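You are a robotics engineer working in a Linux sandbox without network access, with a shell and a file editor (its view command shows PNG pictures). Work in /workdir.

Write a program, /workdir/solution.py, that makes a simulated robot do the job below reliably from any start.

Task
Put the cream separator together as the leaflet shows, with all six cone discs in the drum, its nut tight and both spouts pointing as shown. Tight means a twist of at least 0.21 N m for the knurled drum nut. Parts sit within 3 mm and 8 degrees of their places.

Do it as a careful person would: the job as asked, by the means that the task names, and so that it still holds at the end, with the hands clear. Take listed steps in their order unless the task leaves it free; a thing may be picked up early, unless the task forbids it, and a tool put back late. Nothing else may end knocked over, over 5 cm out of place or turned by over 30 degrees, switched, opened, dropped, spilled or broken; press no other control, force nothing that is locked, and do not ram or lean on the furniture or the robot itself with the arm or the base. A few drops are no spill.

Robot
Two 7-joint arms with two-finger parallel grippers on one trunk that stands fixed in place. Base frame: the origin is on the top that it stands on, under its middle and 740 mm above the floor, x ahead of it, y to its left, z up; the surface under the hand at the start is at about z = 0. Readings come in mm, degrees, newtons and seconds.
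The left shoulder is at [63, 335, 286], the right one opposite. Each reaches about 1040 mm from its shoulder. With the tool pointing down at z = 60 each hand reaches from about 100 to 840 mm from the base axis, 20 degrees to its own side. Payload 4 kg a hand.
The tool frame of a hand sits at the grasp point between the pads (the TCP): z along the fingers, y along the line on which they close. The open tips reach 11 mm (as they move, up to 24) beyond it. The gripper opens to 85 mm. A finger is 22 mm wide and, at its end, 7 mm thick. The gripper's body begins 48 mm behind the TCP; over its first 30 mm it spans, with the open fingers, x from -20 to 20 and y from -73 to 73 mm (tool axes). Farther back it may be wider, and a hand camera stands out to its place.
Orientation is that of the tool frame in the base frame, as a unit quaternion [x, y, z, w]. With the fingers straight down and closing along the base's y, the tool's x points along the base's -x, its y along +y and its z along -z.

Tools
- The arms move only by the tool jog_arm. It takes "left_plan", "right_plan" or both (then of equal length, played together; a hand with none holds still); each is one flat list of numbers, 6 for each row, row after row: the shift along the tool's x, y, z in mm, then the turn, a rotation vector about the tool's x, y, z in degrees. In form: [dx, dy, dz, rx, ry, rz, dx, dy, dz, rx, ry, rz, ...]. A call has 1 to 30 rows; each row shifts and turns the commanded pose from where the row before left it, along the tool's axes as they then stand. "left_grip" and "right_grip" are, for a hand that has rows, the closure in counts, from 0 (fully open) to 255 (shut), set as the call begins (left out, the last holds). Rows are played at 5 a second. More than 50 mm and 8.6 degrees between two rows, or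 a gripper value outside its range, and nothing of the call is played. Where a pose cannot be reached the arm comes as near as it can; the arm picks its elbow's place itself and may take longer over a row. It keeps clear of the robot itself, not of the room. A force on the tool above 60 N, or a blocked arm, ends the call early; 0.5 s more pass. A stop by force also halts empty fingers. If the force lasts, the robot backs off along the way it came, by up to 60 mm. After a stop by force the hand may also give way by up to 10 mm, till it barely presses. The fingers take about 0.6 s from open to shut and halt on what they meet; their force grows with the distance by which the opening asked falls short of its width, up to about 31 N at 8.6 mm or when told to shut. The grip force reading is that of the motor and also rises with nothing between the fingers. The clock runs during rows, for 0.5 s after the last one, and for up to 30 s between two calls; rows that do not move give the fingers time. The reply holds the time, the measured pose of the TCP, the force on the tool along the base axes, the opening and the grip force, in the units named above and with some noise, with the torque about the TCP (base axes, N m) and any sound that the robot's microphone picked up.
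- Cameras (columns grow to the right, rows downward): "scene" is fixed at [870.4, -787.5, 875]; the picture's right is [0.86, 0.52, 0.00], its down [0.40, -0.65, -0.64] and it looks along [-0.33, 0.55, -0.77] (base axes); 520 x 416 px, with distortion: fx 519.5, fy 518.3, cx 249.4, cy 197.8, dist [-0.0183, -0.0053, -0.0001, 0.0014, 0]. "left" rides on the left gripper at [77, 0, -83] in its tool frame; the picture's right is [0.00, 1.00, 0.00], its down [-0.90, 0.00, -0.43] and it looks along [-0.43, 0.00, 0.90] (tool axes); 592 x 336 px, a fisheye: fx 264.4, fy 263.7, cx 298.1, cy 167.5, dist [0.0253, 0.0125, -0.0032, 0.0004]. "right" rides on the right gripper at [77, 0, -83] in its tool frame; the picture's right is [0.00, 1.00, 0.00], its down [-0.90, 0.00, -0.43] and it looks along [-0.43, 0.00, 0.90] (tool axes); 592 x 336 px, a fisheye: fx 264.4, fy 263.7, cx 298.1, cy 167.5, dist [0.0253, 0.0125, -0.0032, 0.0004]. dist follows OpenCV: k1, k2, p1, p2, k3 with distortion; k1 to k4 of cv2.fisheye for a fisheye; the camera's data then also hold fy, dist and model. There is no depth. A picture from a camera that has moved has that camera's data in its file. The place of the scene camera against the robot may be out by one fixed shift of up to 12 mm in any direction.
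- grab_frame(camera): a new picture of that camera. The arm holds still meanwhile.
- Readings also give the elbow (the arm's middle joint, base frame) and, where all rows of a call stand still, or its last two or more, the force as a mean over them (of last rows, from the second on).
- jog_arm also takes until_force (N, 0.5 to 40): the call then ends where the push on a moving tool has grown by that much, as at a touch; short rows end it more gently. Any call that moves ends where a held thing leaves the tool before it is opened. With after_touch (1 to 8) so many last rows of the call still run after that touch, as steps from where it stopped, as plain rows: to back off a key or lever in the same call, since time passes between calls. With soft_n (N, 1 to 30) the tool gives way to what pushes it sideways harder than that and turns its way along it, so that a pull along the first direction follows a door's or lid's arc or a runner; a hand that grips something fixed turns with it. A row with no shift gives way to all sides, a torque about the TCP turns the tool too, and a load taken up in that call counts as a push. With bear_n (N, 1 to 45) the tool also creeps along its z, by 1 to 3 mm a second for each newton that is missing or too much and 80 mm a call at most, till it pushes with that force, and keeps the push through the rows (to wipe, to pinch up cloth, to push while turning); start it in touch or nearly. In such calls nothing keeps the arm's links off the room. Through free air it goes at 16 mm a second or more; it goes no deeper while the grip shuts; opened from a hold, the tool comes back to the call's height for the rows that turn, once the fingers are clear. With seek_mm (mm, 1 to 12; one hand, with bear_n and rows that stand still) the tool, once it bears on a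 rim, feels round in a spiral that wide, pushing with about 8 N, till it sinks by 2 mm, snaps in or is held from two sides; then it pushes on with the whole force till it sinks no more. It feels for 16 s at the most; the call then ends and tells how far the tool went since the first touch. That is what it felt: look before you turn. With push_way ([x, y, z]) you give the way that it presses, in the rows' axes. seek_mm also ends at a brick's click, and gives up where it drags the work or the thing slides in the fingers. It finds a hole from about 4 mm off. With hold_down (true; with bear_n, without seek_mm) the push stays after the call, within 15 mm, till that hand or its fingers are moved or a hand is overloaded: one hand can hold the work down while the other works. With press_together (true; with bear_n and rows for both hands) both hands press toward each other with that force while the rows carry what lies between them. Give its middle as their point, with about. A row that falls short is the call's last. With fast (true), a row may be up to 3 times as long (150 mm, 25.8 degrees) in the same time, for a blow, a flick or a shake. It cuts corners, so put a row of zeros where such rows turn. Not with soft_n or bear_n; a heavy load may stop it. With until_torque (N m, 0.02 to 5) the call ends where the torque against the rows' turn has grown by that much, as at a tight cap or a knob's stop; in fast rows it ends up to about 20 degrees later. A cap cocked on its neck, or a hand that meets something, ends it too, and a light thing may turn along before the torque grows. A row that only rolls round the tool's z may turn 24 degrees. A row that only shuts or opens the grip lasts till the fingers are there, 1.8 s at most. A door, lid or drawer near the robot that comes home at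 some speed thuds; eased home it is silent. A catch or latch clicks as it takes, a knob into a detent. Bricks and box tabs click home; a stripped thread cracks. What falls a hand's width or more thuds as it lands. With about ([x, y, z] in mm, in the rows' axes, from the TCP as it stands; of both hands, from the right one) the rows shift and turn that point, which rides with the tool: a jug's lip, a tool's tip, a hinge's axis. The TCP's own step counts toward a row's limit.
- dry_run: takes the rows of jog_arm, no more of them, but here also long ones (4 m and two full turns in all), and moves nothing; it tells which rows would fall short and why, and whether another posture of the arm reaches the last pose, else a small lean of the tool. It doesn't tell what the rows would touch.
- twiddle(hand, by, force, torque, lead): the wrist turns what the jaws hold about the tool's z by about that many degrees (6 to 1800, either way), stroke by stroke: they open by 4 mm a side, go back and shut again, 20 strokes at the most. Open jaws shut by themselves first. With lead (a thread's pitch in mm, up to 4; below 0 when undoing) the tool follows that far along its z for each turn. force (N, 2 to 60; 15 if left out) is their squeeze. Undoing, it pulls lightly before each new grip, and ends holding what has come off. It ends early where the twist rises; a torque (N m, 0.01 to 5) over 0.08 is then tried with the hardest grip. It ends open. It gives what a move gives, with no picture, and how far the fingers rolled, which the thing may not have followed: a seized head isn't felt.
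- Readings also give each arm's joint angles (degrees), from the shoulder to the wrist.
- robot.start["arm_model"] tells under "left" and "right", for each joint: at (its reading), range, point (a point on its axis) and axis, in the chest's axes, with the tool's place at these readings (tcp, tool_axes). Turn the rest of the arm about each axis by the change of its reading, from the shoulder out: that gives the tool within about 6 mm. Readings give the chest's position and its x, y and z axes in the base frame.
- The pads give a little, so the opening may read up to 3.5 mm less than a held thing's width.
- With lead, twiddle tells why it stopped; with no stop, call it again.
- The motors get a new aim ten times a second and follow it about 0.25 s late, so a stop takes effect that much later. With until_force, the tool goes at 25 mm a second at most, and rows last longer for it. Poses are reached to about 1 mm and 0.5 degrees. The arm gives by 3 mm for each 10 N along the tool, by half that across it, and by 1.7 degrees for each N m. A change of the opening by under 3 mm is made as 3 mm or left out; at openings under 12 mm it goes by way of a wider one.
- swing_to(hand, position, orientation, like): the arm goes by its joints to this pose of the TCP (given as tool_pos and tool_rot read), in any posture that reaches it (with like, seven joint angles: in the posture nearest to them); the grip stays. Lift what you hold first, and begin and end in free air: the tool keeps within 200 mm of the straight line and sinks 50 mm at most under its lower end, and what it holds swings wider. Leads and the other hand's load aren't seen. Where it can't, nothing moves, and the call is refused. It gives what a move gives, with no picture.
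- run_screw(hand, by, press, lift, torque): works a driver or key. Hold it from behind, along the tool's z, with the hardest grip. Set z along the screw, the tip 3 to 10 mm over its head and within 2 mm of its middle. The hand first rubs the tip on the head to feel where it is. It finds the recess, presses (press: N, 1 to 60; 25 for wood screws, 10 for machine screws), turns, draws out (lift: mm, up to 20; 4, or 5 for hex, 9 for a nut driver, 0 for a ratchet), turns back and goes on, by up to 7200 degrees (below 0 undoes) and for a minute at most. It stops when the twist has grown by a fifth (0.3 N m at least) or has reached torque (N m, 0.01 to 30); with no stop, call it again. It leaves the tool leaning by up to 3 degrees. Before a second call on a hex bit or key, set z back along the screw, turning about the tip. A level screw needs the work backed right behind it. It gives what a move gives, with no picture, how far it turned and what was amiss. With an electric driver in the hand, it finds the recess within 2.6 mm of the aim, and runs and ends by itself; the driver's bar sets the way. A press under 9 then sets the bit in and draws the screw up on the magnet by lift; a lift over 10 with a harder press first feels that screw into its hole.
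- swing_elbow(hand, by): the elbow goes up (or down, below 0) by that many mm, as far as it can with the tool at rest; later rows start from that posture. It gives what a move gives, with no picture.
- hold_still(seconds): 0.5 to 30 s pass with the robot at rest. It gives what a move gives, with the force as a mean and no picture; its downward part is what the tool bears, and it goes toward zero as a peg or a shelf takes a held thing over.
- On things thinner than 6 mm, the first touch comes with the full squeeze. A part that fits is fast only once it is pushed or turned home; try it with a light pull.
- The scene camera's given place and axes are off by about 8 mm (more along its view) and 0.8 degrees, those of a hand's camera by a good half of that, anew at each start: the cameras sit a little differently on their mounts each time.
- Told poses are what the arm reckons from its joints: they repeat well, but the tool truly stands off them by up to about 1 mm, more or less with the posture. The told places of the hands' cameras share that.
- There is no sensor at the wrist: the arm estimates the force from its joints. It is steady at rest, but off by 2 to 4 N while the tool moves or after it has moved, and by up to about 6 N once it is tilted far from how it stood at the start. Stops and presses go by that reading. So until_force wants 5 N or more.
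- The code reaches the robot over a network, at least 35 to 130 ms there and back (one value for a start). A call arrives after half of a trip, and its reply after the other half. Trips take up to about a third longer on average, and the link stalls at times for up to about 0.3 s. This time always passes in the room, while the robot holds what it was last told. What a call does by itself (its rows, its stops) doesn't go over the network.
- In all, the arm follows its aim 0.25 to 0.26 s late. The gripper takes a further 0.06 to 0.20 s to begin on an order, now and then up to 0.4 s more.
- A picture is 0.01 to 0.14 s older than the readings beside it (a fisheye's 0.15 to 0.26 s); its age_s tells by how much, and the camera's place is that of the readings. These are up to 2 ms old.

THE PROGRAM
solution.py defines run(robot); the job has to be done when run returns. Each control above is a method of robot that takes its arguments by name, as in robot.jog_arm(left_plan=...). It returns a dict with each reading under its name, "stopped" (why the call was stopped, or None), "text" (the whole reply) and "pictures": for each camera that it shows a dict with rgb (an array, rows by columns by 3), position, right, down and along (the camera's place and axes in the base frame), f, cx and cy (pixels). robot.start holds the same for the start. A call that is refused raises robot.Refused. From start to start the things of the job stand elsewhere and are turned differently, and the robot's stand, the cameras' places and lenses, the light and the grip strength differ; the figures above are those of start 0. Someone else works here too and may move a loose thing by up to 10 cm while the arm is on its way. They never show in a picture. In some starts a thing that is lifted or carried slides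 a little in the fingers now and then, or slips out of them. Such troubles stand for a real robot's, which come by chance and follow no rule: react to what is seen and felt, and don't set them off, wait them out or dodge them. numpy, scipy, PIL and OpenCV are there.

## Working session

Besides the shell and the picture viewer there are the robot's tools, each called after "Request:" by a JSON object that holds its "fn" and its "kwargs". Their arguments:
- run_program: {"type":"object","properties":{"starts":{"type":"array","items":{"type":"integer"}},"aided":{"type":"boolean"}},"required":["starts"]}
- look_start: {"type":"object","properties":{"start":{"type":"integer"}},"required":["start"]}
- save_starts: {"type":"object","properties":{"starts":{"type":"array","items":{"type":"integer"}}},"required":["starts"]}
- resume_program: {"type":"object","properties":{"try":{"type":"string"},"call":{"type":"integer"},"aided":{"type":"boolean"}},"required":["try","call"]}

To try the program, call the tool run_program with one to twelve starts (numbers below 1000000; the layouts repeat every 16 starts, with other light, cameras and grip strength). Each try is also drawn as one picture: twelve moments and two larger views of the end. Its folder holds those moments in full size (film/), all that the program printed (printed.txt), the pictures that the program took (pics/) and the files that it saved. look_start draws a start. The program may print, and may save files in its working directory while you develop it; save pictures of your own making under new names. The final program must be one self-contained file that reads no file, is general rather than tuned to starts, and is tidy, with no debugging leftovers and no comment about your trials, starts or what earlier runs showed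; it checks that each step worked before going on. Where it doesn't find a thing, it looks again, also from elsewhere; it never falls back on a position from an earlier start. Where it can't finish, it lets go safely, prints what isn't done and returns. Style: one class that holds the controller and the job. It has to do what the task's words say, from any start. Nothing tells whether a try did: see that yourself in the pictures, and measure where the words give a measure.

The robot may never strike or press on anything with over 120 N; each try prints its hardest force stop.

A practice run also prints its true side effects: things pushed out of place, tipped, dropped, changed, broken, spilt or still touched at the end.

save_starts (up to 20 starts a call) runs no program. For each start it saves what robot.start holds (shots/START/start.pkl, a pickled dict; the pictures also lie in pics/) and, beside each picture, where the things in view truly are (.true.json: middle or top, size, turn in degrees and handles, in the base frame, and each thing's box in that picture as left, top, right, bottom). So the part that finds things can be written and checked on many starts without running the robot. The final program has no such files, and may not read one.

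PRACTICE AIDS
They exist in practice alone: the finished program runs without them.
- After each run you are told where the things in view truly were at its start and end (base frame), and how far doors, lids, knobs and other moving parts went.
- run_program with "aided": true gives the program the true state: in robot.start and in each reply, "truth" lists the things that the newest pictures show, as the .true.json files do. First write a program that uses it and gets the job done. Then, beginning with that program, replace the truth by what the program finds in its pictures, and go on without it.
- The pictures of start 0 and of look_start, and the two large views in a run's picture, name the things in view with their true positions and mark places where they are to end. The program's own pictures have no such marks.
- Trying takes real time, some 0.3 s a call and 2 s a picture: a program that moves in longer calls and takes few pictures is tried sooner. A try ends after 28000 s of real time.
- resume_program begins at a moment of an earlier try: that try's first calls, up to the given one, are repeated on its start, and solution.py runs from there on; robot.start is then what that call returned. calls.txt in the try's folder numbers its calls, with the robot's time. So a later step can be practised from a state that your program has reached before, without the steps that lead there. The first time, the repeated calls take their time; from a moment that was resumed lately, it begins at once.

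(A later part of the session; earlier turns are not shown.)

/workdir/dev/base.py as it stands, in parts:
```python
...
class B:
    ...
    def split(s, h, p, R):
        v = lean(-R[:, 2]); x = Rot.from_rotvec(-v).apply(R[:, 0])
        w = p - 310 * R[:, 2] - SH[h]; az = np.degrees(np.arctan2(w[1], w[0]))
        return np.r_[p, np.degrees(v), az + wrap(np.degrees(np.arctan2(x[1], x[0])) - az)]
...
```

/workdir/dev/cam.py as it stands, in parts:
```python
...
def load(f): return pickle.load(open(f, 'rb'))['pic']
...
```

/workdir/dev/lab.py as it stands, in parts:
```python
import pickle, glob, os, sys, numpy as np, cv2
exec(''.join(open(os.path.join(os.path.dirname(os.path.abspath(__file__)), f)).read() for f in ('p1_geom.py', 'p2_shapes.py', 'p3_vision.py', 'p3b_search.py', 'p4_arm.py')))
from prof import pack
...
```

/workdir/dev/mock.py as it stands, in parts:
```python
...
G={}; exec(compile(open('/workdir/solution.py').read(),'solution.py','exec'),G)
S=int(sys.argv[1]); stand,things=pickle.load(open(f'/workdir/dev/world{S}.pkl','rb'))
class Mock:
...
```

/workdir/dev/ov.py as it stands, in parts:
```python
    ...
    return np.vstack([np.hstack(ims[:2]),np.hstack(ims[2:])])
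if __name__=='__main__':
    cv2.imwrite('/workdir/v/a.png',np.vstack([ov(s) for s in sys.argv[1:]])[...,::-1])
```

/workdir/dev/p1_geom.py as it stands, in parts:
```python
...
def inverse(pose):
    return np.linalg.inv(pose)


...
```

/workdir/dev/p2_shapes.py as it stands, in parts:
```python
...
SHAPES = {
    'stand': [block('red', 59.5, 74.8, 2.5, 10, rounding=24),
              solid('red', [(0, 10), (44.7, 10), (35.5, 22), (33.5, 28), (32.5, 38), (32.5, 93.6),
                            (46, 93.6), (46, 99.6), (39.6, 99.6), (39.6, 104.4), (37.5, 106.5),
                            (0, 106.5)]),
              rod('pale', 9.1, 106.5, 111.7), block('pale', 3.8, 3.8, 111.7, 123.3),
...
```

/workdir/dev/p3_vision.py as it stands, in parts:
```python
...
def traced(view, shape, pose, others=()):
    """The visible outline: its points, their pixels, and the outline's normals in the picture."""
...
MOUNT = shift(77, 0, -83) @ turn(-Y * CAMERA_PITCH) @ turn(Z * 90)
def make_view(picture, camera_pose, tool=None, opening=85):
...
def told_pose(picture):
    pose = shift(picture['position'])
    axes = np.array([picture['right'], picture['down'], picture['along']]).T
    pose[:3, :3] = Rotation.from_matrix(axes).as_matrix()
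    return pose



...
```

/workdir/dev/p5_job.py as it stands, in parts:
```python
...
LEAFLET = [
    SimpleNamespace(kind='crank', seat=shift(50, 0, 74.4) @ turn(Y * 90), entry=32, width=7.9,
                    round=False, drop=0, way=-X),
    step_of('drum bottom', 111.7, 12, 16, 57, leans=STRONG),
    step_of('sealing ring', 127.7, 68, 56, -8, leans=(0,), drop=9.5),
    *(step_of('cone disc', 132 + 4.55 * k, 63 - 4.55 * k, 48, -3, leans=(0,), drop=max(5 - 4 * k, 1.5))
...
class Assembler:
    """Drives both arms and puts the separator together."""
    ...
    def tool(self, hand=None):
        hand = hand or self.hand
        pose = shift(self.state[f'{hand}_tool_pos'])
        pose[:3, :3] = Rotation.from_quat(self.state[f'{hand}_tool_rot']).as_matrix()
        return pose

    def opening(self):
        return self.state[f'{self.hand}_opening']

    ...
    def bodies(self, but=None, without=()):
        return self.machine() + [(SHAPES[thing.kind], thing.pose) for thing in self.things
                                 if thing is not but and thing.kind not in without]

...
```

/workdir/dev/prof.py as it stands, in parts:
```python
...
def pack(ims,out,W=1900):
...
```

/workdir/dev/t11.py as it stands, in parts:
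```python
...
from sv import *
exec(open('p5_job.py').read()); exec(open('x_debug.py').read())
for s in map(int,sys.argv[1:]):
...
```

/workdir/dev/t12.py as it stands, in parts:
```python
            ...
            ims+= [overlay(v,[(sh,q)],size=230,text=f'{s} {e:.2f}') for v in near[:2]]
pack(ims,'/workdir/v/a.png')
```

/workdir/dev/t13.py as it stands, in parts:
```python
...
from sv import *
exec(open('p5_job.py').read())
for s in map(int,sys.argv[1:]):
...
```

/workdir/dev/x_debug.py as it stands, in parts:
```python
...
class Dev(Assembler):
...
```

```bash
cd /workdir/runs; grep -E '^--|picked' 033_start28/log.txt | cut -c1-130 | paste - - | cut -c1-170; grep -h picked 033_start{16,22,24}/log.txt | grep ' l pos' | cut -c1-130; grep -h -E 'check|^  ring' 033_start*/log.txt | awk '{print $2, $0}' | cut -c1-150 | sort | head -12;  grep -h -E '^  (held|stand)' 033_start*/log.txt | awk '{print $2, $0}' | cut -c1-150 | sort | head -12
```

```text
-- 0 crank	  picked l pos [435.0, 237.3, 75.7] open 8.0 33.2 q [22, 48, 20, 88, -17, 74, 4] elb -8 n 64
-- 1 drum bottom	  picked r pos [574.0, -398.1, 114.0] open 15.6 33.2 q [0, 39, 13, 87, -10, 54, 16] elb -3 n 84
-- 2 sealing ring	  picked r pos [505.0, -220.6, 81.5] open 56.0 0.1 q [17, 36, 6, 101, -4, 42, 5] elb 0 n 117
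-- 3 cone disc	  picked r pos [584.8, -135.3, 70.5] open 45.6 32.4 q [23, 47, 6, 80, -5, 52, 0] elb -1 n 132
-- 4 cone disc	  picked r pos [584.9, -220.9, 70.8] open 46.0 32.5 q [15, 44, 7, 85, -6, 49, 7] elb -1 n 146
-- 5 cone disc	  picked r pos [584.5, -305.0, 71.4] open 47.6 32.5 q [9, 43, 10, 88, -9, 48, 5] elb -2 n 159
-- 6 cone disc	  picked r pos [665.8, -135.1, 71.2] open 46.0 32.5 q [20, 56, 6, 58, -6, 64, 0] elb -1 n 172
-- 7 cone disc	  picked r pos [664.7, -219.6, 71.9] open 46.0 33.0 q [13, 53, 6, 65, -6, 61, 8] elb -2 n 186
-- 8 cone disc	  picked r pos [665.1, -305.7, 71.7] open 47.6 32.7 q [7, 52, 10, 67, -9, 60, 3] elb -3 n 199
-- 9 drum hood	  picked r pos [364.1, 94.1, 61.9] open 57.6 32.7 q [51, 44, -4, 88, 3, 47, 2] elb 1 n 213
-- 10 drum nut	  picked r pos [647.7, -22.7, 57.6] open 28.0 32.9 q [28, 61, 2, 50, -2, 68, 3] elb 0 n 228
-- 11 skim milk spout	  picked l pos [637.1, 299.6, 117.4] open 78.8 32.6 q [-23, 60, -60, 71, -128, -75, 144] elb -79 n 273
-- 12 cream spout	  picked l pos [532.4, 261.5, 91.5] open 78.8 32.6 q [-27, 55, -64, 96, -124, -65, 141] elb -95 n 287
-- 13 float chamber	  picked l pos [684.0, 492.9, 88.2] open 78.8 32.3 q [-32, 81, -88, 36, -104, -101, 158] elb -115 n 303
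-- 14 float	  picked r pos [455.0, -382.5, 71.7] open 12.0 33.3 q [-32, 37, -36, 113, 35, 39, -25] elb -24 n 319
-- 15 milk tank	  picked l pos [442.2, 541.4, 126.8] open 2.8 28.7 q [-75, 67, -90, 102, -115, -81, 124] elb -202 n 336
-- 16 tap	  picked l pos [422.6, -136.5, 143.1] open 21.2 32.5 q [24, 69, -81, 66, -112, -90, 135] elb -136 n 355
-- 16 tap	-- 16 tap
-- 16 tap	-- 16 tap
-- 16 tap	
  picked l pos [456.0, 30.4, 74.8] open 8.0 36.4 q [28, 57, -2, 64, -10, 83, -24] elb 0 n 47
  picked l pos [664.1, 267.4, 93.2] open 78.8 36.4 q [-24, 67, -72, 79, 71, 72, -50] elb -129 n 312
  picked l pos [440.7, 243.9, 138.0] open 5.2 35.5 q [-39, 59, -89, 112, 60, 72, -53] elb -170 n 343
  picked l pos [431.1, 19.7, 75.1] open 7.9 20.1 q [28, 54, -4, 70, -11, 78, -29] elb 0 n 35
  picked l pos [728.2, 246.5, 90.5] open 78.1 30.7 q [5, 68, 0, 28, -3, 88, 8] elb -2 n 339
0.24   check 0.24 [ 0.  0. -0.] z[-0.2 -0.1] yaw -0.0 p0368_r_tap []
0.53   check 0.53 [-0.1 -0.1 -0.2] z[-0.2  0.3] yaw 0.0 p0342_r_tap []
0.53   check 0.53 [0.5 0.  0.3] z[ 0.1 -0. ] yaw 2.5 p0290_r_skim_milk_spout ['T[549.0, -196.0, 134.0] y109.0 t0 z[100.0, 168.0]']
0.54   check 0.54 [-0.   0.1 -0.2] z[-0.4  0. ] yaw -0.0 p0368_l_tap []
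0.55   check 0.55 [-0.5  0.5 -1.1] z[-0.1  0.5] yaw -0.0 p0109_r_sealing_ring ['T[535.0, -186.0, 130.0] y123.0 t0 z[128.0, 132.0]']
0.56   check 0.56 [ 1.  -0.1  0.2] z[0.5 0.3] yaw -0.3 p0288_r_skim_milk_spout ['T[554.0, -202.0, 134.0] y83.0 t0 z[100.0, 168.0]']
0.56   check 0.56 [-0.1  0.7  1.6] z[ 0.9 -0.6] yaw 0.0 p0182_r_cone_disc ['T[526.0, -189.0, 166.0] y123.0 t1 z[158.0, 174.0]']
0.56   check 0.56 [-0.1 -0.  -0.3] z[0.  0.4] yaw -0.0 p0393_r_tap []
0.57   check 0.57 [ 0.3  0.6 -0.6] z[0.1 0.3] yaw -0.0 p0096_r_sealing_ring ['T[526.0, -189.0, 130.0] y123.0 t0 z[128.0, 132.0]']
0.57   check 0.57 [-0.1 -0.4 -0.4] z[-0.1  0.1] yaw -0.0 p0336_r_float ['T[526.0, -188.0, 224.0] y107.0 t0 z[210.0, 238.0]']
0.57   check 0.57 [-0.4  0.3  1. ] z[ 0.5 -0.5] yaw 0.0 p0168_r_cone_disc ['T[526.0, -189.0, 160.0] y108.0 t0 z[152.0, 169.0]']
0.58   check 0.58 [-0.1 -0.5 -0.9] z[-0.2 -0.2] yaw -0.0 p0363_r_float ['T[537.0, -187.0, 224.0] y-34.0 t0 z[210.0, 238.0]']
0.36   stand 0.36 d [0.4 0.1 0. ] yaw 91.2 ['T[526.0, -178.0, 62.0] y91.0 t0 z[0.0, 124.0]']
0.40   stand 0.40 d [-0.1  0.1  0.1] yaw 90.9 ['T[526.0, -178.0, 62.0] y91.0 t0 z[0.0, 124.0]']
0.41   held 0.41 d [-0.8 -0.7  0.1] [ 0.3 -0.4 -0. ] open 21.2 p0362_l_tap [] [527.8  16.2 276.3]
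0.41   stand 0.41 d [ 0.  -0.1 -0. ] yaw 83.2 ['T[537.0, -175.0, 62.0] y83.0 t0 z[0.0, 124.0]']
0.41   stand 0.41 d [-0.7 -0.7  0.1] yaw 91.0 ['T[526.0, -178.0, 62.0] y91.0 t0 z[0.0, 124.0]']
0.43   held 0.43 d [-0.5 -0.   0.2] [-0.2 -0.3  0. ] open 21.1 p0336_r_tap [] [547.1 -83.7 278.7]
0.43   stand 0.43 d [ 0.1 -0.5 -0. ] yaw 91.1 ['T[526.0, -178.0, 62.0] y91.0 t0 z[0.0, 124.0]']
0.44   stand 0.44 d [0.  0.8 0. ] yaw 91.3 ['T[526.0, -178.0, 62.0] y91.0 t0 z[0.0, 124.0]']
0.44   stand 0.44 d [0.5 0.2 0. ] yaw 83.0 ['T[537.0, -175.0, 62.0] y83.0 t0 z[0.0, 124.0]']
0.45   held 0.45 d [ 0.4 -0.  -0.2] [-0.1  0.1 -0. ] open 56.0 p0090_r_sealing_ring ['T[526.0, -189.0, 213.0] y122.0 t0 z[211.0, 215.0]'] [ 526.6 -188
0.45   held 0.45 d [-0.   0.2  0.6] [ 0.2  0.6 -0. ] open 47.7 p0134_r_cone_disc ['T[533.0, -186.0, 217.0] y107.0 t0 z[209.0, 225.0]'] [ 533.5 -186.  
0.45   stand 0.45 d [-0.   1.6  0.1] yaw 88.6 ['T[550.0, -74.0, 62.0] y89.0 t0 z[0.0, 124.0]']
```

```bash
cd /workdir/dev; cat > pv.py <<'E'
"""pv.py run n1 n2 ...: saved pictures with the program's belief at that time (before the fit)"""
import sys, glob, pickle, os
exec(''.join(open('/workdir/dev/'+f).read() for f in ('p1_geom.py','p2_shapes.py','p3_vision.py','p3b_search.py','p4_arm.py','p5_job.py','x_debug.py')))
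from prof import pack
def pload(f, mounts=None):
    d=pickle.load(open(f,'rb')); b=Dev.__new__(Dev); vars(b).update(d['world']); h=d['hand']; b.state=d['read']; b.fitted=LEAFLET[:b.count]
    tool=told_pose(d['pic'])@inverse(MOUNT); tool[:3,3]=d['read'][h+'_tool_pos']
    v=make_view(d['pic'],tool@(mounts or b.mount)[h],tool,d['read'][h+'_opening']); v.rgb=d['pic']['rgb']; v.name=os.path.basename(f)[:-4]; v.hand=h; v.truth=d['truth']
    return v,b
def draw(v,bodies,crop=(148,20,448,320),s=2.1,cols=None):
    im=cv2.resize(v.rgb[crop[1]:crop[3],crop[0]:crop[2]],None,fx=s,fy=s,interpolation=cv2.INTER_CUBIC)
    for i,(sh,p) in enumerate(bodies):
        px=traced(v,sh,p,[b for j,b in enumerate(bodies) if j!=i and b[0][0].size<150])[1]
        for u in ((px-crop[:2]+0.5)*s-0.5): cv2.circle(im,tuple(np.round(u*8).astype(int)),7,(cols[i] if cols else (0,255,0)),-1,cv2.LINE_AA,3)
    cv2.putText(im,v.name,(2,14),0,0.5,(0,0,255),2); return im
def belief(v,b):
    B=b.bodies(); c=[(0,255,0)]*len(B)
    if b.load: B.append((SHAPES[b.load.kind],v.tool@b.load.held)); c.append((0,255,255))
    return B,c
def find(run,n): return glob.glob(f'/workdir/runs/{run}/p{int(n):04d}_*.pkl')[0]
def survey_of(run):
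    """the first tour's views with calibrated mounts, and the world after the survey"""
    snaps=sorted(glob.glob(f'/workdir/runs/{run}/snap*.pkl'),key=lambda f:int(f.split('snap')[-1][:-4]))
    b=Assembler(SimpleNamespace(start={})); vars(b).update(pickle.load(open(snaps[0],'rb'))); b.fitted=[]
    return [pload(f,b.mount)[0] for f in sorted(glob.glob(f'/workdir/runs/{run}/p*.pkl'))[:7]],b
if __name__=='__main__':
    run=sys.argv[1]; ims=[]; full='full' in sys.argv; raw='raw' in sys.argv
    for a in sys.argv[2:]:
        if a in('full','raw'): continue
        if ':' in a: run,a=a.split(':')
        v,b=pload(find(run,a)); B,c=belief(v,b)
        ims.append(draw(v,[] if raw else B,cols=c,**(dict(crop=(0,0,592,336),s=1.06) if full else {})))
    pack(ims,'/workdir/v/a.png')
E
ls ../runs/033_start18/*.pkl | head -8; python3 pv.py 033_start18 11 13 15 033_start16:275 285 290 033_start22:243 249 255 full raw
```

```text
../runs/033_start18/p0004_l_survey.pkl
../runs/033_start18/p0006_l_survey.pkl
../runs/033_start18/p0008_l_survey.pkl
../runs/033_start18/p0010_r_survey.pkl
../runs/033_start18/p0012_r_survey.pkl
../runs/033_start18/p0014_r_survey.pkl
../runs/033_start18/p0016_r_survey.pkl
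../runs/033_start18/p0018_r_survey.pklTraceback (most recent call last):
  File "/workdir/dev/pv.py", line 31, in <module>
    v,b=pload(find(run,a)); B,c=belief(v,b)
              ~~~~^^^^^^^
  File "/workdir/dev/pv.py", line 20, in find
    def find(run,n): return glob.glob(f'/workdir/runs/{run}/p{int(n):04d}_*.pkl')[0]
                            ~~~~~~~~~~~~~~~~~~~~~~~~~~~~~~~~~~~~~~~~~~~~~~~~~~~~~^^^
IndexError: list index out of range
```

```bash
cd /workdir; ls dev; wc -l dev/p*.py; cat build.sh dev/build.sh 2>/dev/null
```

```text
base.py
build.sh
cam.py
e1.py
e10.py
e11.py
e12.py
e13.py
e14.py
e15.py
e16.py
e17.py
e2.py
e3.py
e4.py
e5.py
e6.py
e7.py
e8.py
e9.py
fitgeo.py
g_crank.py
g_drum.py
g_left.py
g_plinth.py
g_rest.py
g_stand.py
lab.py
mock.py
mont.py
mount4_l.npy
mount4_r.npy
mounts.pkl
offcal.py
old
ov.py
p1_geom.py
p2_shapes.py
p3_vision.py
p3b_search.py
p4_arm.py
p5_job.py
pc.py
prof.py
pv.py
r_all.py
sv.py
t1.py
t10.py
t11.py
t12.py
t13.py
t14.py
t2.py
t3.py
t4.py
t5.py
t6.py
t7.py
t8.py
t9.py
world0.pkl
world1.pkl
world11.pkl
world12.pkl
world15.pkl
world2.pkl
world3.pkl
world4.pkl
world5.pkl
world6.pkl
world7.pkl
world9.pkl
x_base.py
x_debug.py
  225 dev/p1_geom.py
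   77 dev/p2_shapes.py
  177 dev/p3_vision.py
  231 dev/p3b_search.py
   82 dev/p4_arm.py
  633 dev/p5_job.py
    8 dev/pc.py
   35 dev/prof.py
   33 dev/pv.py
 1501 total
#!/bin/bash
cd /workdir/dev; cat p1_geom.py p2_shapes.py p3_vision.py p3b_search.py p4_arm.py p5_job.py "$@" > ../solution.py; python3 -c "import ast;ast.parse(open('../solution.py').read())"
```

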